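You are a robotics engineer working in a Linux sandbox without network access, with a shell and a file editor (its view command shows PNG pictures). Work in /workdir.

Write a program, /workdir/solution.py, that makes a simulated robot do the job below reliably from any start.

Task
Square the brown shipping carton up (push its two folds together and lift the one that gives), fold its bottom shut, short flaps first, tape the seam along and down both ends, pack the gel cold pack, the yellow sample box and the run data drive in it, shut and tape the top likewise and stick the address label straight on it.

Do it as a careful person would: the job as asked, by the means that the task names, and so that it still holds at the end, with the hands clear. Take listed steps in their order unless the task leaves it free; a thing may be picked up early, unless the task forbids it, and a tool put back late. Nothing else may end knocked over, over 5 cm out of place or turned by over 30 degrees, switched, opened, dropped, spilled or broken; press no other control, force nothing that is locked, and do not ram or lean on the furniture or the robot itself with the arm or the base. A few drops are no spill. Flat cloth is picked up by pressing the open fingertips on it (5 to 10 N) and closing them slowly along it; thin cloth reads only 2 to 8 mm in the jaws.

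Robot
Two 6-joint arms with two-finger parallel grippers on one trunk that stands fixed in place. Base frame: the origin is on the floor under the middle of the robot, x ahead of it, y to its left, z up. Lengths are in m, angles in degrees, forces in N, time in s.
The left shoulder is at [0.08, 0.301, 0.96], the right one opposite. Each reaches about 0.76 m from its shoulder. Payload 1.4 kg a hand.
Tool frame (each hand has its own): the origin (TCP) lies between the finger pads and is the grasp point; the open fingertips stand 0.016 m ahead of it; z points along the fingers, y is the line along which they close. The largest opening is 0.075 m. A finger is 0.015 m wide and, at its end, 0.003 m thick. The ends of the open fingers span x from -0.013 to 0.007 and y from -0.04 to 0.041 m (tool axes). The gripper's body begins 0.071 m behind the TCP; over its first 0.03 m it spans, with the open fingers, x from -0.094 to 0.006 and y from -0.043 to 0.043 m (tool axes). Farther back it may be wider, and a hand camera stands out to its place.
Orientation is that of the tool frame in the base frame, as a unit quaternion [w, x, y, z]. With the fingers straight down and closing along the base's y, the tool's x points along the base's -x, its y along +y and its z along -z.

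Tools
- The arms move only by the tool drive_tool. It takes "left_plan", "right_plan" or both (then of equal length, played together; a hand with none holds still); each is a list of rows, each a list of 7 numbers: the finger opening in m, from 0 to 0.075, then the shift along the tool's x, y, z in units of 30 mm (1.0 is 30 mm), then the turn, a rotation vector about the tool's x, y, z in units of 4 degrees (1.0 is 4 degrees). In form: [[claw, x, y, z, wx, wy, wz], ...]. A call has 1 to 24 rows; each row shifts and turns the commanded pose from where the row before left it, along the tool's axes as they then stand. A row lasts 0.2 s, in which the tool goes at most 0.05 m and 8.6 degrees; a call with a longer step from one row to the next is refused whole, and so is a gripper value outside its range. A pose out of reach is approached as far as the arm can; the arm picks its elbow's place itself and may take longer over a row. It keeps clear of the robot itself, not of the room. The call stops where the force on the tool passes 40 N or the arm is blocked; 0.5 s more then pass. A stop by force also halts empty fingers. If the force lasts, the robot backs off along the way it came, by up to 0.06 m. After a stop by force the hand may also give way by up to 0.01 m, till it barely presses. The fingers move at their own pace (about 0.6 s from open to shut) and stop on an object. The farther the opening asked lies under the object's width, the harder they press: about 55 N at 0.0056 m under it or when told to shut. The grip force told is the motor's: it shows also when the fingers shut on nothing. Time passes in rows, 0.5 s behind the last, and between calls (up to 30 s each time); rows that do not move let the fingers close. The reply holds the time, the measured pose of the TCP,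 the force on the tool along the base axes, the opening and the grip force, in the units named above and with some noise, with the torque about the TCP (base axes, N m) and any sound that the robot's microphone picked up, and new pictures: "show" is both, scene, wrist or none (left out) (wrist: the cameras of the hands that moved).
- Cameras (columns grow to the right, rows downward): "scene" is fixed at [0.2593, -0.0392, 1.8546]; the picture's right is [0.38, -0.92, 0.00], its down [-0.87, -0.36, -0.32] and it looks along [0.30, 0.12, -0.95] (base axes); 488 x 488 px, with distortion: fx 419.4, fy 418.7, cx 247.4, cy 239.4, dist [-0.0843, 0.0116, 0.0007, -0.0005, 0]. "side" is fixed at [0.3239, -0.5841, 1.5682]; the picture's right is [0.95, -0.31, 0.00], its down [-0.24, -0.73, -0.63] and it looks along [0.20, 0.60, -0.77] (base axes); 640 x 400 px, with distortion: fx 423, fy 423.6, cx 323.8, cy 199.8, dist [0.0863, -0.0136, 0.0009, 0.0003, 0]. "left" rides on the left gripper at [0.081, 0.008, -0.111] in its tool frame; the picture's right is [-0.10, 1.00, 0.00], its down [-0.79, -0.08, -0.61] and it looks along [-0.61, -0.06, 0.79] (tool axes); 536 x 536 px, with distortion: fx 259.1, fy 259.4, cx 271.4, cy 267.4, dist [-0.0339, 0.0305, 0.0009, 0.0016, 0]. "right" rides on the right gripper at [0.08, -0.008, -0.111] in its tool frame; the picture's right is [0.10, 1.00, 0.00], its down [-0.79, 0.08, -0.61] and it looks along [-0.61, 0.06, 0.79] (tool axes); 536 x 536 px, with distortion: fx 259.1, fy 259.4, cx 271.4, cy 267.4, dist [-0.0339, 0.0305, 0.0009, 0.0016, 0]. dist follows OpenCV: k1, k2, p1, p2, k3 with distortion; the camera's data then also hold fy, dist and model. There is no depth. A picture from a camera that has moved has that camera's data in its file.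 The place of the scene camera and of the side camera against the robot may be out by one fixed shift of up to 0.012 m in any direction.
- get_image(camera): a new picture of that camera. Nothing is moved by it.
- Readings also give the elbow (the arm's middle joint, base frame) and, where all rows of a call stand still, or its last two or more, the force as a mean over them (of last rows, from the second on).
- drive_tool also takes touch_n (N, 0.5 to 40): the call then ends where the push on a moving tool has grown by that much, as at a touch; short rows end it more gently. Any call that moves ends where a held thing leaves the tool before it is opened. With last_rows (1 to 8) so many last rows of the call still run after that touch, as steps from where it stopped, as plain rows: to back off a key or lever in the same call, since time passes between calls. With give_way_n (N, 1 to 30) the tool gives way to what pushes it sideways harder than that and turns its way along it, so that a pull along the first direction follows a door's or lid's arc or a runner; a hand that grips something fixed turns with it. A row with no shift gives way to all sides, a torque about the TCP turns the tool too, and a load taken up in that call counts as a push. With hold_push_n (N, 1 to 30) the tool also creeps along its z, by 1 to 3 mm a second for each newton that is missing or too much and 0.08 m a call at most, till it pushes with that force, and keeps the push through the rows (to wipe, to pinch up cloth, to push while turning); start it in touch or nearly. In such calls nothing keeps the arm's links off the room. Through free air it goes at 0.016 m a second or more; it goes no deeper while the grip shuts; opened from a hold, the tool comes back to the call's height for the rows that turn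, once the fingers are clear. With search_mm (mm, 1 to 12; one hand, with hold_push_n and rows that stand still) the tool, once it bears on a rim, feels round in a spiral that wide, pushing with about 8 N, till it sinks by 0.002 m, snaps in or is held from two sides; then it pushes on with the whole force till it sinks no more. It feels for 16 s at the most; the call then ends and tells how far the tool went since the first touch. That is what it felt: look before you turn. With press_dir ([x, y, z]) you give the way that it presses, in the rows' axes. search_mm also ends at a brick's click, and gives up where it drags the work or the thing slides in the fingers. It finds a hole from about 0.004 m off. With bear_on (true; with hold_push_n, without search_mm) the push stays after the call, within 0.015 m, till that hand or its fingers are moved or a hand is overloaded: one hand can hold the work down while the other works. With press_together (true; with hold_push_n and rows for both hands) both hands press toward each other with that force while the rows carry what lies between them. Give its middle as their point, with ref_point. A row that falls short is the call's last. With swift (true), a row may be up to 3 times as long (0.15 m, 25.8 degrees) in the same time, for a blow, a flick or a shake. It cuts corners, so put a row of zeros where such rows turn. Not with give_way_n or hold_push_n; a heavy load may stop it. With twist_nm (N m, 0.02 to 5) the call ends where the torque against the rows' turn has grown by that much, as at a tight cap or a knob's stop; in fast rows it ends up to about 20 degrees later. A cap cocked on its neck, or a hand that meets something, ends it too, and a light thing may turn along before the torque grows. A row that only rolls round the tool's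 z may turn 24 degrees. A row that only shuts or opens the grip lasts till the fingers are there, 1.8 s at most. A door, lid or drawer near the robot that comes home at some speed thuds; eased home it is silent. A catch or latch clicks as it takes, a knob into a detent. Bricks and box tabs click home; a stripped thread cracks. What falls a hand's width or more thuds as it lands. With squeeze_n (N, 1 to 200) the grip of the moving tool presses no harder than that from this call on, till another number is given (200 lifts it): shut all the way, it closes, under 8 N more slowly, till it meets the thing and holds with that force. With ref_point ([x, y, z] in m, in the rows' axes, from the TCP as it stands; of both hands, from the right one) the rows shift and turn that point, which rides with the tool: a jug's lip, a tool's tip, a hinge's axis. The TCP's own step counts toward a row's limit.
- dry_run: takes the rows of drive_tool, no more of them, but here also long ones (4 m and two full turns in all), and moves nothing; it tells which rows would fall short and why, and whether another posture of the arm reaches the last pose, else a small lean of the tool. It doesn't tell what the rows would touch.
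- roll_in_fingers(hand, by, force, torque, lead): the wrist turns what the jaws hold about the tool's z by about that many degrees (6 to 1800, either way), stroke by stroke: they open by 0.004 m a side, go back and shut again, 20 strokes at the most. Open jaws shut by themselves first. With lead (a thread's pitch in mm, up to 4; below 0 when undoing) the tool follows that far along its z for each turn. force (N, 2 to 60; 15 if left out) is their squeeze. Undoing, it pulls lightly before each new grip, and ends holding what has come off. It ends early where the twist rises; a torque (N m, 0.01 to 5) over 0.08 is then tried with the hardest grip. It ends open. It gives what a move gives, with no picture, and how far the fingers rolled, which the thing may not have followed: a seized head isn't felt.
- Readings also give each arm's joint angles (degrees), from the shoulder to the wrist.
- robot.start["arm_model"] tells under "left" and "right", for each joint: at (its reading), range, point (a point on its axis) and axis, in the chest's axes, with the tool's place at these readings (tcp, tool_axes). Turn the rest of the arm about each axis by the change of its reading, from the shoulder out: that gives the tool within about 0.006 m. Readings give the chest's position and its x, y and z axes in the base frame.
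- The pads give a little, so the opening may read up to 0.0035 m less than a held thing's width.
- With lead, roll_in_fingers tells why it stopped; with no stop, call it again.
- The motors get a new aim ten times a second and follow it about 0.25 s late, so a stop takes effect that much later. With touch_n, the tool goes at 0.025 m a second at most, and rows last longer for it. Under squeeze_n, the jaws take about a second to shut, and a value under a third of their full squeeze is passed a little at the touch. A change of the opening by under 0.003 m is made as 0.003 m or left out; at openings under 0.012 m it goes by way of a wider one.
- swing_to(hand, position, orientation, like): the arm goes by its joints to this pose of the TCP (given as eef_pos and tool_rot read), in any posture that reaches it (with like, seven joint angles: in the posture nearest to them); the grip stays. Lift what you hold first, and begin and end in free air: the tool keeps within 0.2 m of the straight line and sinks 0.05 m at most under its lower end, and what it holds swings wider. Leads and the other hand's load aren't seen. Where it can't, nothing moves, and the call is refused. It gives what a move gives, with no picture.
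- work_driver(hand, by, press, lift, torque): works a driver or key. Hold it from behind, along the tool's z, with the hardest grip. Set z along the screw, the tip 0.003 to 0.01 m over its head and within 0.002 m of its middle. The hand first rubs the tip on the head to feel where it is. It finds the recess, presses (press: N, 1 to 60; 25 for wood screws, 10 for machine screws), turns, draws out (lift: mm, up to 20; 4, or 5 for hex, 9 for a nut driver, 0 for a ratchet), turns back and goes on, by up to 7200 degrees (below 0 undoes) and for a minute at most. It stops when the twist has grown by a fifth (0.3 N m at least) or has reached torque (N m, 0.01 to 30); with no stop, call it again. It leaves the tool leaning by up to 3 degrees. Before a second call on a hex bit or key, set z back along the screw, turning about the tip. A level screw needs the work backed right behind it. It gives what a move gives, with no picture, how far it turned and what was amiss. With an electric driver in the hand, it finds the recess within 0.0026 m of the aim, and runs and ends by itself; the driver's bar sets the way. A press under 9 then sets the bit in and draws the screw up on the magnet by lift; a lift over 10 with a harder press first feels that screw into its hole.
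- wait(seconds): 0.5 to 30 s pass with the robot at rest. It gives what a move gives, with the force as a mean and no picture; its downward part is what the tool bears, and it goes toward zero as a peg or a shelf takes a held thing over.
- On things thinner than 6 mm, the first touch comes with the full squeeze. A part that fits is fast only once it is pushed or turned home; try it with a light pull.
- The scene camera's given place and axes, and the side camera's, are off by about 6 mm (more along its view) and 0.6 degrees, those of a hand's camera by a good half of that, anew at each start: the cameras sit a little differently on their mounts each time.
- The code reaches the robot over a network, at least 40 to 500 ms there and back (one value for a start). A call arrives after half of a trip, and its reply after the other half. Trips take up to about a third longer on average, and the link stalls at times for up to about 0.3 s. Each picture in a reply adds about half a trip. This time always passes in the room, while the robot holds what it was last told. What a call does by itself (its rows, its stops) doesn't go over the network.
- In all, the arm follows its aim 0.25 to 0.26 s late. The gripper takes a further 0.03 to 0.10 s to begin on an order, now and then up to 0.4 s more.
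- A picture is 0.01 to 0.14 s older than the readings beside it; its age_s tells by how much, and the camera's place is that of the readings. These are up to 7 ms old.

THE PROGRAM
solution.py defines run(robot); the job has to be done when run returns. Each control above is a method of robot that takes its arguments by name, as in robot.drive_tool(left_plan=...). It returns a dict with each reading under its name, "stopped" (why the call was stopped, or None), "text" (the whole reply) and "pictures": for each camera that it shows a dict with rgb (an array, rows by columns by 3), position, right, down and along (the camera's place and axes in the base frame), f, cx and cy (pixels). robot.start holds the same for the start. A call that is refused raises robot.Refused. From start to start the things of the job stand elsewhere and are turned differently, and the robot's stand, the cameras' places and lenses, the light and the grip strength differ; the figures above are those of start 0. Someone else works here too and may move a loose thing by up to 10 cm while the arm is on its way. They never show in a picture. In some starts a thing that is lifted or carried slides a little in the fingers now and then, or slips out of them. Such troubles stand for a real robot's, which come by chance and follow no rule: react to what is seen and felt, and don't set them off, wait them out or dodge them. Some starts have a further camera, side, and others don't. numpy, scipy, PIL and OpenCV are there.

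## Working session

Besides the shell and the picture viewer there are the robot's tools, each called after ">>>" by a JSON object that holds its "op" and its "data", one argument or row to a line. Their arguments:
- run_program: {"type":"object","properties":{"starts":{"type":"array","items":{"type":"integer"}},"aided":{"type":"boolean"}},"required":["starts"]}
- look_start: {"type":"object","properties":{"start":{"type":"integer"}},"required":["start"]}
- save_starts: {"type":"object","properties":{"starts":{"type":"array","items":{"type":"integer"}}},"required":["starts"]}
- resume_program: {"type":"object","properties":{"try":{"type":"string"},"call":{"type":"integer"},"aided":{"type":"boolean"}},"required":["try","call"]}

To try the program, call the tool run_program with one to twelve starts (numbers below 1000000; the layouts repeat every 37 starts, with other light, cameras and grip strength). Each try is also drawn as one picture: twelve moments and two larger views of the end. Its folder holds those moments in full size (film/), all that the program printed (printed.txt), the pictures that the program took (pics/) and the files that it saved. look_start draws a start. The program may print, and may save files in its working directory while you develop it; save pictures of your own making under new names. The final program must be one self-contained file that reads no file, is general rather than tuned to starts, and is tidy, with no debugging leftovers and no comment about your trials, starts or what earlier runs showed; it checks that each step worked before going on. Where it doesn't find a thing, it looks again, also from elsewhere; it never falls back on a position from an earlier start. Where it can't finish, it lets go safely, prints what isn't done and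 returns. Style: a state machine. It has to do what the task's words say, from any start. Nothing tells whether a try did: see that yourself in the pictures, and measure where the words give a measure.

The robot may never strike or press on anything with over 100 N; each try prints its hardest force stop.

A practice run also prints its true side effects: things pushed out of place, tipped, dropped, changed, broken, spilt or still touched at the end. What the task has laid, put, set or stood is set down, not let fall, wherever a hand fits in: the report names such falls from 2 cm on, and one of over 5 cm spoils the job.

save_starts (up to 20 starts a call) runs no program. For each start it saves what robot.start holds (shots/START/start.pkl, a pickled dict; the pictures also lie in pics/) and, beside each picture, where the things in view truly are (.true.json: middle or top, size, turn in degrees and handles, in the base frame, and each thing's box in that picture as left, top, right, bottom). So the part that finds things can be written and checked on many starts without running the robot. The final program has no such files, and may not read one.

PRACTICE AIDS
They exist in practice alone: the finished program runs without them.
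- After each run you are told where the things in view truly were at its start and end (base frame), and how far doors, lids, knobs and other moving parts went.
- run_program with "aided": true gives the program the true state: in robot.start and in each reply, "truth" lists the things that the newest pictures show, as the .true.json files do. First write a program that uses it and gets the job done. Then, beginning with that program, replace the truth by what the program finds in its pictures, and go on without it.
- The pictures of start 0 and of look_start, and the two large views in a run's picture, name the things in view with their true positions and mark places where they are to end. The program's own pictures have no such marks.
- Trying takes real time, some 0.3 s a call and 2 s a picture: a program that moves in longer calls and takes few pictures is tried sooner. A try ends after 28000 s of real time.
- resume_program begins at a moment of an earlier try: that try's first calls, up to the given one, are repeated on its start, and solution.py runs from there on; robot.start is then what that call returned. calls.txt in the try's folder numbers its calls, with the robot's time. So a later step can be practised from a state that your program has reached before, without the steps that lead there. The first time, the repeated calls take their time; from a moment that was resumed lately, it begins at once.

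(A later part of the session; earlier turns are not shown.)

```bash
cd /workdir && ls && cat src/order && wc -l src/*.py old/*.py && cat b.sh
```

```text
__pycache__
b.sh
crop.py
l.sh
lay.py
layouts.pkl
lib.py
m.sh
mock.py
mont.py
old
ortho.py
pics
r.sh
runs
shots
solution.py
src
start0
tab.py
v
kin.py cam.py room.py rig.py touch.py see.py things.py eyes.py bench.py
    64 src/bench.py
    86 src/cam.py
    31 src/dev.py
    89 src/eyes.py
   191 src/kin.py
   218 src/rig.py
   100 src/room.py
    96 src/see.py
    91 src/things.py
   117 src/touch.py
    29 src/x1.py
    36 old/e1.py
     6 old/e10.py
    12 old/e11.py
    16 old/e12.py
    22 old/e13.py
    16 old/e14.py
    20 old/e15.py
     9 old/e16.py
    13 old/e17.py
     9 old/e18.py
    21 old/e2.py
     8 old/e20.py
    22 old/e21.py
    30 old/e22.py
    19 old/e23.py
    19 old/e24.py
    18 old/e25.py
    18 old/e3.py
    16 old/e4.py
    20 old/e5.py
     6 old/e6.py
    13 old/e7.py
    25 old/e8.py
    18 old/e9.py
   201 old/rig_v1.py
    73 old/x0.py
    75 old/x0_v1.py
    29 old/x1.py
    34 old/x1_v1.py
    45 old/x2.py
  1981 total
#!/bin/sh
# b.sh [extra files]: dev build with logging
cd /workdir/src; cat $(cat order) dev.py > ../solution.py; cd ..; [ $# -gt 0 ] && cat "$@" >> solution.py; python3 -m py_compile solution.py
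```

```bash
cd /workdir && cat src/kin.py src/cam.py src/room.py
```

```text
import math
from collections import namedtuple

import numpy as np
import cv2
from scipy.spatial.transform import Rotation

SIDES = ("left", "right")
SIGN = {"left": 1.0, "right": -1.0}
UP = np.array([0.0, 0.0, 1.0])
Q_LOW = np.array([-148.0, -88.0, 2.0, -88.0, 2.0, -118.0])
Q_HIGH = np.array([173.0, 118.0, 175.0, 88.0, 178.0, 118.0])
STIFFNESS = np.array([80.0, 80.0, 80.0, 10.0, 10.0, 10.0])
STICTION = np.array([0.22, 0.6, 0.5, 0.55, 0.3, 0.3])
TIP = np.array([0.0, 0.0, 0.016])
WRIST_TO_TCP = np.array([0.044, 0.0, 0.1663])
TABLE = 0.74

# How far each arm's base (shift, turn) and joint zeros lie from what its readings assume; measured at the start.
FAULTS = {side: np.zeros(12) for side in SIDES}
AS_READ = np.zeros(12)


def vec(*a):
    return np.array(a, float)


def unit(v):
    v = np.asarray(v, float)
    return v / np.linalg.norm(v)


def rot(axis, deg):
    return Rotation.from_rotvec(unit(axis) * math.radians(deg)).as_matrix()


def rx(deg):
    c, s = math.cos(math.radians(deg)), math.sin(math.radians(deg))
    return np.array([[1, 0, 0], [0, c, -s], [0, s, c]])


def ry(deg):
    c, s = math.cos(math.radians(deg)), math.sin(math.radians(deg))
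    return np.array([[c, 0, s], [0, 1, 0], [-s, 0, c]])


def rz(deg):
    c, s = math.cos(math.radians(deg)), math.sin(math.radians(deg))
    return np.array([[c, -s, 0], [s, c, 0], [0, 0, 1]])


def rotvec(R):
    return Rotation.from_matrix(R).as_rotvec()


def from_rotvec(v):
    return Rotation.from_rotvec(v).as_matrix()


def angle_of(R):
    return math.degrees(math.acos(max(-1.0, min(1.0, (np.trace(R) - 1) / 2))))


def wrap(deg, period=360.0):
    return (deg + period / 2) % period - period / 2


def pose(p, R=None):
    T = np.eye(4)
    T[:3, 3] = p
    if R is not None:
        T[:3, :3] = R
    return T


def inv(T):
    return pose(-T[:3, :3].T @ T[:3, 3], T[:3, :3].T)


def apply(T, p):
    return np.asarray(p, float) @ T[:3, :3].T + T[:3, 3]


def axes(z, x):
    """Orientation with this z axis and an x axis as near as may be to the given one."""
    z = unit(z)
    x = unit(np.asarray(x, float) - z * np.dot(x, z))
    return np.column_stack([x, np.cross(z, x), z])


def moved(T, shift):
    return pose(T[:3, 3] + np.asarray(shift, float), T[:3, :3])


def nudge(x):
    return pose(x[:3], from_rotvec(np.radians(x[3:6])))


def tip_at(p, R):
    """The tool pose that has the ends of the fingers at p."""
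    return pose(np.asarray(p, float) - R @ TIP, R)


def aim(yaw, pitch, roll=0.0):
    """The tool's orientation: heading, lean of the fingers outward from straight down, and roll."""
    return rz(yaw) @ ry(180 - pitch) @ rz(roll)


def heading(v):
    return math.degrees(math.atan2(v[1], v[0]))


def sin(deg):
    return math.sin(math.radians(deg))


def cos(deg):
    return math.cos(math.radians(deg))


def blend(A, B, t):
    R = A[:3, :3] @ from_rotvec(rotvec(A[:3, :3].T @ B[:3, :3]) * t)
    return pose(A[:3, 3] * (1 - t) + B[:3, 3] * t, R)


def spins(axis, deg):
    """Rotation matrices about the x, y or z axis (0, 1, 2) for an array of angles."""
    c, s = np.cos(np.radians(deg)), np.sin(np.radians(deg))
    i, j = (axis + 1) % 3, (axis + 2) % 3
    R = np.zeros((len(c), 3, 3))
    R[:, axis, axis], R[:, i, i], R[:, j, j], R[:, j, i], R[:, i, j] = 1, c, c, s, -s
    return R


def footing(side, faults):
    faults = FAULTS[side] if faults is None else faults
    return SIGN[side], moved(nudge(faults), (0.06, 0.3 * SIGN[side], 0.96)), faults[6:]


def arm_points(side, Q, faults=None):
    """Shoulder, elbow, wrist pitch joint, wrist centre and tool pose for rows of joint angles."""
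    s, base, zero = footing(side, faults)
    Q = np.atleast_2d(Q) + zero
    Y = base[:3, :3] @ spins(2, -s * Q[:, 0])
    shoulder = base[:3, 3] + Y @ vec(0.02, 0, 0)
    elbow = shoulder + Y @ spins(1, Q[:, 1]) @ vec(0, 0, 0.264)
    pitch = elbow + Y @ spins(1, Q[:, 1] + Q[:, 2]) @ vec(-0.06, 0, 0.245)
    C = Y @ spins(1, Q[:, 1] + Q[:, 2] + Q[:, 3])
    wrist = pitch + C @ vec(0, 0, 0.074)
    T = np.tile(np.eye(4), (len(Q), 1, 1))
    T[:, :3, :3] = C @ spins(0, s * (90 - Q[:, 4])) @ spins(2, -s * Q[:, 5])
    T[:, :3, 3] = wrist + T[:, :3, :3] @ WRIST_TO_TCP
    return shoulder, elbow, pitch, wrist, T


def fk(side, q, faults=None):
    return arm_points(side, q, faults)[4][0]


def ik_rows(side, T, faults=None):
    """Joint angles for a stack of tool poses and their least distance from a limit (below 0: out of reach)."""
    s, base, zero = footing(side, faults)
    T = inv(base) @ T
    w = T[:, :3, 3] - T[:, :3, :3] @ WRIST_TO_TCP
    yaw = np.degrees(np.arctan2(w[:, 1], w[:, 0]))
    M = spins(2, -yaw) @ T[:, :3, :3]
    c = wrap(np.degrees(np.arctan2(M[:, 0, 2], M[:, 2, 2])) - 135) + 135
    beta = np.degrees(np.arcsin(np.clip(-M[:, 1, 2], -1, 1)))
    gamma = np.degrees(np.arctan2(M[:, 1, 0], M[:, 1, 1]))
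    r = np.hypot(w[:, 0], w[:, 1]) - 0.02 - 0.074 * np.sin(np.radians(c))
    h = w[:, 2] - 0.074 * np.cos(np.radians(c))
    upper, fore, kink = 0.264, math.hypot(0.06, 0.245), math.degrees(math.atan2(0.06, 0.245))
    d = np.hypot(r, h)
    bend = np.arccos(np.clip((d * d - upper ** 2 - fore ** 2) / (2 * upper * fore), -1, 1))
    a = np.degrees(np.arctan2(r, h) - np.arctan2(fore * np.sin(bend), upper + fore * np.cos(bend)))
    b = np.degrees(bend) + kink
    Q = np.column_stack([-s * yaw, a, b, c - a - b, 90 - s * beta, -s * gamma]) - zero
    reach = np.minimum((upper + fore - 0.004 - d) * 1000, (np.hypot(w[:, 0], w[:, 1]) - 0.06) * 400)
    return Q, np.minimum(np.minimum(Q - Q_LOW, Q_HIGH - Q).min(1), reach)


def ik(side, T, faults=None):
    Q, margin = ik_rows(side, T[None], faults)
    return Q[0], margin[0]


def jacobian(side, q):
    """Shift (m) and turn (rad) of the tool per radian of each joint."""
    T = arm_points(side, np.vstack([q, q + 0.01 * np.eye(6)]))[4]
    D = T[1:, :3, :3] @ T[0, :3, :3].T
    return np.vstack([(T[1:, :3, 3] - T[0, :3, 3]).T, D[:, 2, 1], D[:, 0, 2], D[:, 1, 0]]) / math.radians(0.01)


# Each colour as ramps over hue, saturation and value: none, full from, full to, none.
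ANY_HUE = (-2, -1, 361, 362)
COLOURS = {
    "card": ((19, 25, 44, 50), (0.19, 0.28, 2, 3), (0.08, 0.18, 2, 3)),
    "lit card": ((21, 27, 45, 52), (0.17, 0.26, 0.56, 0.66), (0.35, 0.62, 2, 3)),
    "orange": ((17, 24, 42, 48), (0.42, 0.6, 2, 3), (0.15, 0.3, 2, 3)),
    "yellow": ((37, 44, 64, 72), (0.18, 0.42, 2, 3), (0.15, 0.3, 2, 3)),
    "blue": ((192, 203, 228, 240), (0.22, 0.42, 2, 3), (0.1, 0.2, 2, 3)),
    "white": (ANY_HUE, (-1, 0, 0.18, 0.3), (0.45, 0.8, 2, 3)),
    "paper": (ANY_HUE, (-1, 0, 0.22, 0.32), (0.3, 0.6, 2, 3)),
    "grey": (ANY_HUE, (-1, 0, 0.24, 0.34), (0.14, 0.28, 0.74, 0.9)),
    "dark": (ANY_HUE, (-1, 0, 0.25, 0.4), (-1, 0, 0.25, 0.8)),
    "plain": (ANY_HUE, (-1, 0, 0.2, 0.3), (-1, 0, 2, 3)),
}


def likeness(rgb, colour):
    """How much each pixel looks like a named colour, from 0 to 1."""
    hue, saturation, value = cv2.split(cv2.cvtColor(rgb.astype(np.float32) / 255, cv2.COLOR_RGB2HSV))
    channels = hue, saturation * 1.1 * value / (value + 0.1), value
    return np.prod([np.interp(c, ramp, (0, 1, 1, 0)) for c, ramp in zip(channels, COLOURS[colour])], 0)


class Camera:
    """A picture with its lens and its place in the base frame."""

    def __init__(self, pic, name=None, joints=None):
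        self.name, self.joints, self.rgb = name, joints, np.asarray(pic["rgb"])
        self.h, self.w = self.rgb.shape[:2]
        u, _, vt = np.linalg.svd(np.column_stack([pic["right"], pic["down"], pic["along"]]).astype(float))
        self.T = self.given = pose(np.asarray(pic["position"], float), u @ vt)
        self.K = np.array([[pic["f"], 0, pic["cx"]], [0, pic.get("fy", pic["f"]), pic["cy"]], [0, 0, 1.0]])
        self.dist = np.asarray(pic.get("dist", np.zeros(5)), float)
        self.clear = np.ones((self.h, self.w), bool)
        self.maps = {}

    def place(self, mount, faults=None):
        """Where the camera truly is, by its seat on its mount and, on a hand, by the faults of the arm."""
        T = self.given @ nudge(mount)
        return fk(self.name, self.joints, faults) @ inv(fk(self.name, self.joints, AS_READ)) @ T if self.name in SIDES else T

    def hide(self, centres, radii):
        """Mark the pixels in which these balls stand."""
        rays = self.rays(np.stack(np.meshgrid(np.arange(1.5, self.w, 4), np.arange(1.5, self.h, 4)), -1))
        to = centres - self.T[:3, 3]
        square = (to * to).sum(1) - radii ** 2
        covered = (rays @ to[square > 0].T > np.sqrt(square[square > 0])).any(-1)
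        self.clear &= cv2.resize(covered.astype(np.uint8), (self.w, self.h)) == 0

    def like(self, colour):
        if colour not in self.maps:
            self.maps[colour] = cv2.GaussianBlur(likeness(self.rgb, colour), (0, 0), 0.8)
        return self.maps[colour]

    def index(self, uv):
        return np.clip(uv[..., 1] + 0.5, 0, self.h - 1).astype(int), np.clip(uv[..., 0] + 0.5, 0, self.w - 1).astype(int)

    def project(self, points, T=None):
        """Pixels of base-frame points, and which of them the picture shows."""
        p = apply(inv(self.T if T is None else T), points)
        z = np.maximum(p[..., 2], 1e-4)
        x, y = np.clip(p[..., 0] / z, -3, 3), np.clip(p[..., 1] / z, -3, 3)
        k1, k2, p1, p2, k3 = self.dist
        r2 = x * x + y * y
        gain = 1 + r2 * (k1 + r2 * (k2 + r2 * k3))
        u = self.K[0, 0] * (x * gain + 2 * p1 * x * y + p2 * (r2 + 2 * x * x)) + self.K[0, 2]
        v = self.K[1, 1] * (y * gain + p1 * (r2 + 2 * y * y) + 2 * p2 * x * y) + self.K[1, 2]
        widest = 1.5 * (self.w ** 2 + self.h ** 2) / (2 * self.K[0, 0]) ** 2
        inside = (p[..., 2] > 0.01) & (r2 < widest) & (u >= 0) & (v >= 0) & (u <= self.w - 1) & (v <= self.h - 1)
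        uv = np.clip(np.stack([u, v], -1), -3000, 3000)
        return uv, inside & self.clear[self.index(uv)]

    def rays(self, pixels):
        pixels = np.asarray(pixels, float)
        n = cv2.undistortPoints(pixels.reshape(-1, 1, 2), self.K, self.dist).reshape(pixels.shape)
        d = np.insert(n, 2, 1, axis=-1) @ self.T[:3, :3].T
        return d / np.linalg.norm(d, axis=-1, keepdims=True)

    def cover(self, polygons, T=None):
        """Which pixels these convex polygons fill."""
        mask = np.zeros((self.h, self.w), np.uint8)
        for corners in self.project(polygons, T)[0]:
            cv2.fillConvexPoly(mask, np.round(corners * 8).astype(np.int32), 1, shift=3)
        return mask > 0


def hand_balls(opening):
    """Balls (x, y, z, radius in the tool frame) that fill the gripper; the first four are the fingers' ends."""
    y = opening / 2
    pairs = [(-0.003, y + 0.002, 0.008, 0.008), (-0.010, y + 0.002, -0.015, 0.014), (-0.008, y, -0.048, 0.016),
             (-0.042, y, -0.052, 0.018), (-0.018, 0.019, -0.090, 0.027), (-0.070, 0.019, -0.090, 0.027)]
    balls = [(x, s * side, z, r) for x, side, z, r in pairs for s in (1, -1)]
    return np.array(balls + [(-0.044, 0, -0.125, 0.036), (0.081, 0, -0.111, 0.022), (0.03, 0, -0.122, 0.014)])


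def apart(some, others):
    """Least gap between two sets of balls, for each row of their centres."""
    (a, a_radii), (b, b_radii) = some, others
    squares = (a * a).sum(2)[:, :, None] + (b * b).sum(2)[:, None] - 2 * a @ b.transpose(0, 2, 1)
    return (np.sqrt(np.abs(squares)) - a_radii[:, None] - b_radii).min((1, 2))


class Room:
    """What stands around the arms, as named blocks, and how far the arms keep from it."""

    def __init__(self):
        self.blocks = {}
        self.put("stand", pose((0.0, 0, 0.85)), (0.29, 0.84, 0.09))
        self.put("pole", pose((-0.07, 0, 1.4)), (0.07, 0.07, 1.0))
        self.load = {side: np.zeros((0, 4)) for side in SIDES}

    def put(self, name, T, size):
        self.blocks[name] = (inv(T), np.asarray(size, float) / 2)

    def drop(self, *prefixes):
        self.blocks = {name: b for name, b in self.blocks.items() if not name.startswith(prefixes)}

    def swap(self, prefix, blocks):
        self.drop(prefix)
        for i, (T, size) in enumerate(blocks):
            self.put("%s %d" % (prefix, i), T, size)

    def balls(self, side, Q, opening):
        shoulder, elbow, pitch, wrist, T = arm_points(side, Q)
        hand = np.vstack([hand_balls(opening), self.load[side]])
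        links = [wrist, pitch] + [elbow + (pitch - elbow) * t for t in (0, 0.25, 0.5, 0.75)]
        links += [shoulder + (elbow - shoulder) * t for t in (0.72, 0.48, 0.24, 0)]
        centres = np.einsum("nij,mj->nmi", T[:, :3, :3], hand[:, :3]) + T[:, None, :3, 3]
        radii = np.r_[hand[:, 3], 0.043, 0.043, 0.05, 0.042, 0.036, 0.036, 0.04, 0.04, 0.04, 0.052]
        return np.concatenate([centres, np.stack(links, 1)], 1), radii

    def distance(self, points, skip=()):
        """Signed distance of points from the nearest block."""
        least = np.full(points.shape[:-1], 1.0)
        for name, (back, half) in self.blocks.items():
            if not name.startswith(skip):
                d = np.abs(apply(back, points)) - half
                least = np.minimum(least, np.linalg.norm(np.maximum(d, 0), axis=-1) + np.minimum(d.max(-1), 0))
        return least

    def clearance(self, side, Q, opening, other=None, skip=(), touch=()):
        """Least gap for each row of joint angles; only the fingers' ends may meet the blocks in touch."""
        centres, radii = self.balls(side, Q, opening)
        gap = self.distance(centres, skip) - radii
        if touch:
            gap[:, :4] = self.distance(centres[:, :4], skip + touch) - radii[:4]
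        gap = np.minimum(gap[:, :-1].min(1), apart((centres[:, :-10], radii[:-10]), (centres[:, -3:], radii[-3:])))
        return gap if other is None else np.minimum(gap, apart((centres, radii), other))

    def route(self, side, start, goal, opening, other):
        """Joint angles to pass through from start to goal, clear of the room and of the other arm."""
        ends = np.maximum(self.clearance(side, np.array([start, goal]), opening, other), -0.02) - 0.004

        def cost(nodes):
            Q = np.vstack([np.linspace(a, b, int(np.abs(b - a).max() / 2.5) + 2) for a, b in zip(nodes, nodes[1:])])
            gone = np.r_[0, np.cumsum(np.linalg.norm(np.diff(arm_points(side, Q)[4][:, :3, 3], axis=0), axis=1))]
            outreach = arm_points(side, Q * vec(0, 1, 1, 1, 1, 1), AS_READ)[3][:, 0] - 0.06
            wanted = np.minimum(0.035, np.minimum(ends[0] + 0.2 * gone, ends[1] + 0.2 * (gone[-1] - gone)))
            short = max(0.0, (wanted - self.clearance(side, Q, opening, other)).max(),
                        min(0.06, outreach[0]) - outreach.min() - 0.005)
            turn = sum(np.abs(b - a).max() for a, b in zip(nodes, nodes[1:]))
            return gone[-1] + turn / 300 + (1 + 100 * short if short else 0), short

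        def raised(q, by):
            return np.clip(q - by * vec(0, 1, 0.35, -0.6, 0, 0), Q_LOW + 3, Q_HIGH - 3)

        best = [start, goal]
        least, short = cost(best)
        if not short:
            return best
        random = np.random.default_rng(0)
        for n in range(260):
            if n < 16:
                middle = [raised(start, (0, 12, 25, 45)[n % 4]), raised(goal, (0, 12, 25, 45)[n // 4])]
            else:
                around = best[1:-1] if n % 2 and len(best) > 2 else [raised(start, 25), raised(goal, 25)]
                spread = random.choice([6, 15, 30])
                middle = [np.clip(q + random.normal(0, spread, 6), Q_LOW + 3, Q_HIGH - 3) for q in around]
            value, lack = cost([start, *middle, goal])
            if value < least:
                best, least, short = [start, *middle, goal], value, lack
            if not short and n >= 15:
                break
        return best if short < 0.015 else None
```

```bash
cd /workdir && cat src/rig.py src/touch.py
```

```text
class GiveUp(Exception):
    """The job can't be carried on."""


def read_pose(reply, side):
    w, x, y, z = reply[side + "_tool_rot"]
    return pose(reply[side + "_eef_pos"], Rotation.from_quat([x, y, z, w]).as_matrix())


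def other_side(side):
    return SIDES[side == "left"]


def both(make):
    return {side: make(side) for side in SIDES}


def paces(A, B, step, turn):
    """In how many steps of at most this length and turn one pose is reached from the other."""
    D = inv(A) @ B
    return max(1, math.ceil(max(np.linalg.norm(D[:3, 3]) / step, angle_of(D[:3, :3]) / turn) - 1e-6))


class Arms:
    """Moves both arms through poses in the base frame, allowing for their softness and friction."""

    def __init__(self, robot, room):
        self.robot, self.room, self.reply = robot, room, robot.start
        self.told, self.sent = both(self.joints), both(lambda side: read_pose(self.reply, side))
        self.claw = both(lambda side: 0.075)
        self.tip = both(lambda side: TIP)
        self.weight = both(lambda side: (0.0, TIP))
        self.lead = both(lambda side: np.zeros(6))
        self.trim = both(lambda side: np.zeros(6))
        self.unsure = set()
        self.heard = []

    def at(self, side):
        return fk(side, self.joints(side))

    def aimed(self, side):
        return fk(side, self.told[side])

    def force(self, side):
        return np.array(self.reply[side + "_wrist_force"], float)

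    def width(self, side):
        return self.reply[side + "_grip_width"]

    def joints(self, side):
        return np.delete(self.reply[side + "_joint angles"], 2)

    def balls(self, side):
        return self.room.balls(side, self.joints(side), self.width(side))

    def point(self, side, T=None):
        """Where the working point of a hand is: the fingers' ends or the tip of what it holds."""
        return apply(self.at(side) if T is None else T, self.tip[side])

    def carry(self, side, balls=(), weight=0.0, middle=TIP, tip=TIP):
        """Note what a hand holds, in its tool frame."""
        self.room.load[side] = np.reshape(balls, (-1, 4))
        self.weight[side], self.tip[side] = (weight, middle), tip

    def call(self, name, **arguments):
        reply = getattr(self.robot, name)(**arguments)
        self.heard += [line for line in reply["text"].split("\n") if "heard" in line]
        if name != "get_image":
            self.reply = reply
        return reply

    def past_friction(self, side, q):
        """A command, led on by the dead band of each joint in the way that the joint turns."""
        band = STICTION * (1 + 0.12 * self.weight[side][0])
        self.lead[side] = np.clip(self.lead[side] + 2 * (q - self.told[side]), -band, band)
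        self.told[side] = q
        return fk(side, np.clip(q + self.lead[side], Q_LOW + vec(0, 0, 24, 0, 0, 0), Q_HIGH), AS_READ)

    def row(self, side, T):
        step, self.sent[side] = inv(self.sent[side]) @ T, T
        return [float(v) for v in (self.claw[side], *(step[:3, 3] / 0.03), *(np.degrees(rotvec(step[:3, :3])) / 4))]

    def play(self, paths, **options):
        """One row for each set of joint angles. False if the arms were stopped or fell short."""
        rows = {side: [] for side in paths}
        for i in range(max(len(path) for path in paths.values())):
            legs = {side: (self.sent[side], self.past_friction(side, path[min(i, len(path) - 1)]))
                    for side, path in paths.items()}
            count = max(paces(a, b, 0.0495, 8.5) for a, b in legs.values())
            for side, (a, b) in legs.items():
                rows[side] += [self.row(side, blend(a, b, (k + 1) / count)) for k in range(count)]
        for first in range(0, max(map(len, rows.values())), 24):
            reply = self.call("drive_tool", **{side + "_plan": rows[side][first:first + 24] for side in rows}, **options)
            if reply["stopped"] or "out of reach" in reply["text"]:
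                for side in paths:
                    self.told[side], self.sent[side] = self.joints(side), read_pose(reply, side)
                self.unsure.update(SIDES)
                return False
        return True

    def braced(self, side, q, force=(0, 0, 0)):
        """What to tell the soft joints so that they stand at q with their load, the working point pushing with a force."""
        (weight, middle), T = self.weight[side], fk(side, q)
        loads = [(np.asarray(force, float), self.point(side, T)), (weight * UP, apply(T, middle))]
        wrench = sum(np.r_[f, np.cross(p - T[:3, 3], f)] for f, p in loads)
        return q + self.trim[side] + np.degrees(jacobian(side, q).T @ wrench / STIFFNESS)

    def command(self, side, T, force=(0, 0, 0)):
        return fk(side, self.braced(side, ik(side, T)[0], force))

    def move(self, targets, step=0.02, turn=6.0, **options):
        """Straight through a pose or a list of poses for each hand, keeping pace; a pose may come with a force."""
        stages = {side: [self.command(side, *(t if isinstance(t, tuple) else (t,))) for t in (T if isinstance(T, list) else [T])]
                  for side, T in targets.items()}
        paths = {side: [self.aimed(side)] for side in stages}
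        for i in range(max(len(poses) for poses in stages.values())):
            legs = {side: (paths[side][-1], poses[min(i, len(poses) - 1)]) for side, poses in stages.items()}
            count = max(paces(a, b, step, turn) for a, b in legs.values())
            for side, (a, b) in legs.items():
                paths[side] += [blend(a, b, (k + 1) / count) for k in range(count)]
        return self.play({side: ik_rows(side, np.array(path[1:]))[0] for side, path in paths.items()}, **options)

    def left_over(self, targets):
        return {side: self.point(side, T) - self.point(side) for side, T in targets.items()}

    def settle(self, targets, within=0.003, tries=2):
        """In free air, bring the hands to these poses as the readings have them."""
        self.move(targets)
        for _ in range(tries):
            astray = {side: targets[side] for side, v in self.left_over(targets).items() if np.linalg.norm(v) > within}
            if not astray:
                break
            for side, T in astray.items():
                self.trim[side] += 0.8 * np.clip(ik(side, T)[0] - self.joints(side), -3, 3)
            self.move(astray)

    def spring(self, side):
        """The force with which the working point bears on things, judged by the arm's lag, and its give per newton."""
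        now = self.at(side)
        free = self.point(side, self.command(side, now))
        give = np.column_stack([self.point(side, self.command(side, now, f)) - free for f in np.eye(3)])
        lag = self.point(side, self.aimed(side)) - free
        return np.linalg.solve(give + 0.0002 * np.eye(3), lag), give

    def push(self, targets, ways, least, most, step=0.012):
        """Toward a pose for each hand, its push along a way kept between two forces. Gives the way left to go."""
        stages = {}
        for side, T in targets.items():
            (force, give), way = self.spring(side), unit(ways[side])
            push, soft = np.clip(force @ way, least, most), way @ give @ way
            ahead = self.left_over(targets)[side] @ way
            stages[side] = moved(T, way * (np.clip(ahead, (least - push) * soft, (most - push) * soft) - ahead)), push * way
        self.move(stages, step)
        return {side: v @ unit(ways[side]) for side, v in self.left_over(targets).items()}

    def hold(self, seconds):
        self.call("wait", seconds=max(0.5, seconds))

    def grip(self, side, opening, **options):
        self.claw[side] = opening
        return self.play({side: [self.told[side]]}, **options)

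    def anchor(self, side):
        """After a stop the commanded pose is known only roughly: set it afresh, in free air."""
        q = np.clip(ik(side, self.sent[side], AS_READ)[0], Q_LOW + 1, Q_HIGH - 1)
        T = fk(side, q, AS_READ)
        x, y, z, w = Rotation.from_matrix(T[:3, :3]).as_quat()
        try:
            self.call("swing_to", hand=side, position=T[:3, 3].tolist(), orientation=[w, x, y, z],
                      like=np.insert(q, 2, 0).tolist())
        except self.robot.Refused:
            return
        self.sent[side] = T
        self.unsure.discard(side)

    def route(self, side, goal, speed):
        start = np.clip(self.joints(side), Q_LOW, Q_HIGH)
        opening = max(self.claw[side], self.width(side))
        nodes = self.room.route(side, start, ik(side, goal)[0], opening, self.balls(other_side(side)))
        if nodes is None:
            return None
        Q = np.vstack([np.linspace(a, b, int(np.abs(b - a).max() / 0.5) + 2) for a, b in zip(nodes, nodes[1:])])
        T = arm_points(side, Q)[4]
        turns = np.degrees(np.linalg.norm(rotvec(T[1:, :3, :3] @ T[:-1, :3, :3].transpose(0, 2, 1)), axis=1))
        effort = np.maximum.reduce([np.linalg.norm(np.diff(T[:, :3, 3], axis=0), axis=1) / 0.042, turns / 7.2,
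                                    np.abs(np.diff(Q, axis=0)).max(1) / 10])
        gone = np.r_[0, np.cumsum(effort / speed + 1e-9)]
        marks = np.linspace(0, gone[-1], math.ceil(gone[-1]) + 1)[1:]
        return np.column_stack([np.interp(marks, gone, Q[:, j]) for j in range(6)])

    def go(self, targets, speed=1.0):
        """Through free air to a pose for each hand, round whatever is in the way."""
        targets, stops = dict(targets), 0
        while targets:
            routes = {side: self.route(side, T, speed) for side, T in targets.items()}
            routes = {side: Q for side, Q in routes.items() if Q is not None}
            if not routes:
                raise GiveUp("there is no free way for the %s arm" % " or ".join(targets))
            if len(routes) == 2:
                count = max(len(Q) for Q in routes.values())
                left, right = (routes[side][np.minimum(np.arange(count), len(routes[side]) - 1)] for side in SIDES)
                moving = self.room.balls("right", right, self.claw["right"])
                if self.room.clearance("left", left, self.claw["left"], moving, skip=("",)).min() < 0.03 or stops:
                    del routes[SIDES[stops - 1]]
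            for side in routes:
                self.trim[side] = np.zeros(6)
            if not self.play({side: [self.braced(side, q) for q in Q] for side, Q in routes.items()}):
                stops, speed = stops + 1, speed * 0.6
                if stops == 3:
                    return False
                continue
            for side in routes:
                del targets[side]
                if side in self.unsure:
                    self.anchor(side)
        return True


TIP_CORNERS = np.array([(x, y, 0.016) for x in (-0.009, 0.006) for y in (-0.003, 0.003)])
ATTITUDES = np.array([aim(yaw, pitch) @ rz(roll) for pitch in range(0, 101, 10)
                      for yaw in np.arange(-180, 180, 12 / max(sin(pitch), 1 / 30)) for roll in range(0, 360, 20)])


def poses(points, R):
    T = np.tile(np.eye(4), (len(R), 1, 1))
    T[:, :3, :3], T[:, :3, 3] = R, points
    return T


def touching(R, point, normal):
    """Tool poses, one for each orientation, that have the foremost corner of the shut fingers on a surface."""
    corners = TIP_CORNERS @ R.transpose(0, 2, 1)
    depth = -corners @ normal
    weight = np.exp((depth - depth.max(1, keepdims=True)) / 0.001)
    return poses(point - (corners * weight[..., None]).sum(1) / weight.sum(1, keepdims=True), R)


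class Touch:
    """A place for the fingertips on a surface, with the carton's blocks then and how the hand has turned by then."""

    def __init__(self, point, normal, blocks=None, turn=np.eye(3)):
        self.point, self.normal, self.blocks, self.turn = point, unit(normal), blocks, turn

    def off(self, gap):
        return Touch(self.point + gap * self.normal, self.normal, self.blocks, self.turn)

    def poses(self, R):
        return touching(self.turn @ R, self.point, self.normal)

    def pose(self, R):
        return self.poses(R[None])[0]

    def pressed(self, R, push, lift=0.0):
        return self.pose(R), lift * UP - push * self.normal


def rate(room, side, stacks, opening, blocks=None, others=None, touch=("carton",)):
    """For each candidate, how well the arm takes all of its poses: 1 with ample reach and room, below 0 not at all."""
    kept = room.blocks
    solved = [ik_rows(side, T) for T in stacks]
    value = np.min([margin for _, margin in solved], 0) / 15
    for i, (Q, _) in enumerate(solved):
        alive = value > min(0.0, value.max() - 0.3)
        if blocks and blocks[i]:
            room.swap("carton", blocks[i])
        gap = room.clearance(side, Q[alive], opening, others[i] if others else None, touch=touch)
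        value[alive] = np.minimum(value[alive], gap / 0.02)
        value[~alive] -= 1
    room.blocks = kept
    return value


def attitude(room, side, touches, now, others=None, pads=False):
    """The orientation in which the shut fingers best follow these touches, and its rating.

    The bare ends of the fingers glide on card. With pads, the hand leans so that the corner of a pad bears instead.
    """
    facing = np.array([-t.normal @ t.turn @ ATTITUDES for t in touches])
    usable = (facing[..., 2] > -0.1).all(0)
    if pads:
        lean = np.degrees(np.arctan2(np.abs(facing[..., 1]), facing[..., 2]))
        usable = ((lean > 42) & (lean < 54) & (np.abs(facing[..., 0]) > 0.2)).all(0)
    R, square = ATTITUDES[usable], facing[:, usable, 2].min(0)
    value = rate(room, side, [t.poses(R) for t in touches], 0.0, [t.blocks for t in touches], others)
    near = np.einsum("nij,ij->n", R, now) / 3
    best = np.argmax(np.minimum(value, 1) + 0.6 * np.minimum(square, 0.7) + 0.15 * near)
    return R[best], value[best]


def attitudes(arms, touches, pads=False):
    """An orientation for each hand, with the two arms clear of each other."""
    best = None
    for order in (SIDES, SIDES[::-1]):
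        found, worst, others = {}, math.inf, None
        for side in order:
            found[side], value = attitude(arms.room, side, touches[side], arms.at(side)[:3, :3], others, pads)
            worst = min(worst, value)
            others = [arms.room.balls(side, ik(side, t.pose(found[side]))[0], 0.0) for t in touches[side]]
        if best is None or worst > best[1]:
            best = found, worst
        if worst > 0.7:
            break
    return best


HALF = vec(0.089, 0.124, 0.0505)
FLAP = 0.085
ENDS = {"left": 1, "right": 3}


def hinge(B, k):
    """Frame of an upper flap's crease (x outward, z up): k counts the walls round, the even ones being long."""
    return B @ pose((0, 0, 0), rz(90 * k)) @ pose((0.122, 0, 0.047) if k % 2 else (0.087, 0, 0.0505))


def carton_blocks(B, flaps=(0, 0, 0, 0), legs=FLAP):
    """The walls, with the lower flaps if these stand open, and the upper flaps at their angles."""
    blocks = []
    for k, angle in enumerate(flaps):
        H, width, height = hinge(B, k), 0.174 if k % 2 else 0.244, 0.101 + legs
        blocks.append((H @ pose((0, 0, -height / 2)), (0.004, width, height)))
        blocks.append((H @ pose((0, 0, 0), ry(-angle)) @ pose((0, 0, FLAP / 2)), (0.004, width - 0.006, FLAP)))
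    return blocks


def on_wall(B, k, height, along=0.0, blocks=None, turn=0.0):
    H = hinge(B, k)
    return Touch(apply(H, (0.002, along, height - (0.047 if k % 2 else 0.0505))), H[:3, 0], blocks, rz(turn))


def on_flap(B, k, angle, radius, along=0.0, blocks=None, turn=0.0):
    F = hinge(B, k) @ pose((0, 0, 0), ry(-angle))
    return Touch(apply(F, (0.002, along, radius)), F[:3, 0], blocks, rot(F[:3, 1], -turn))
```

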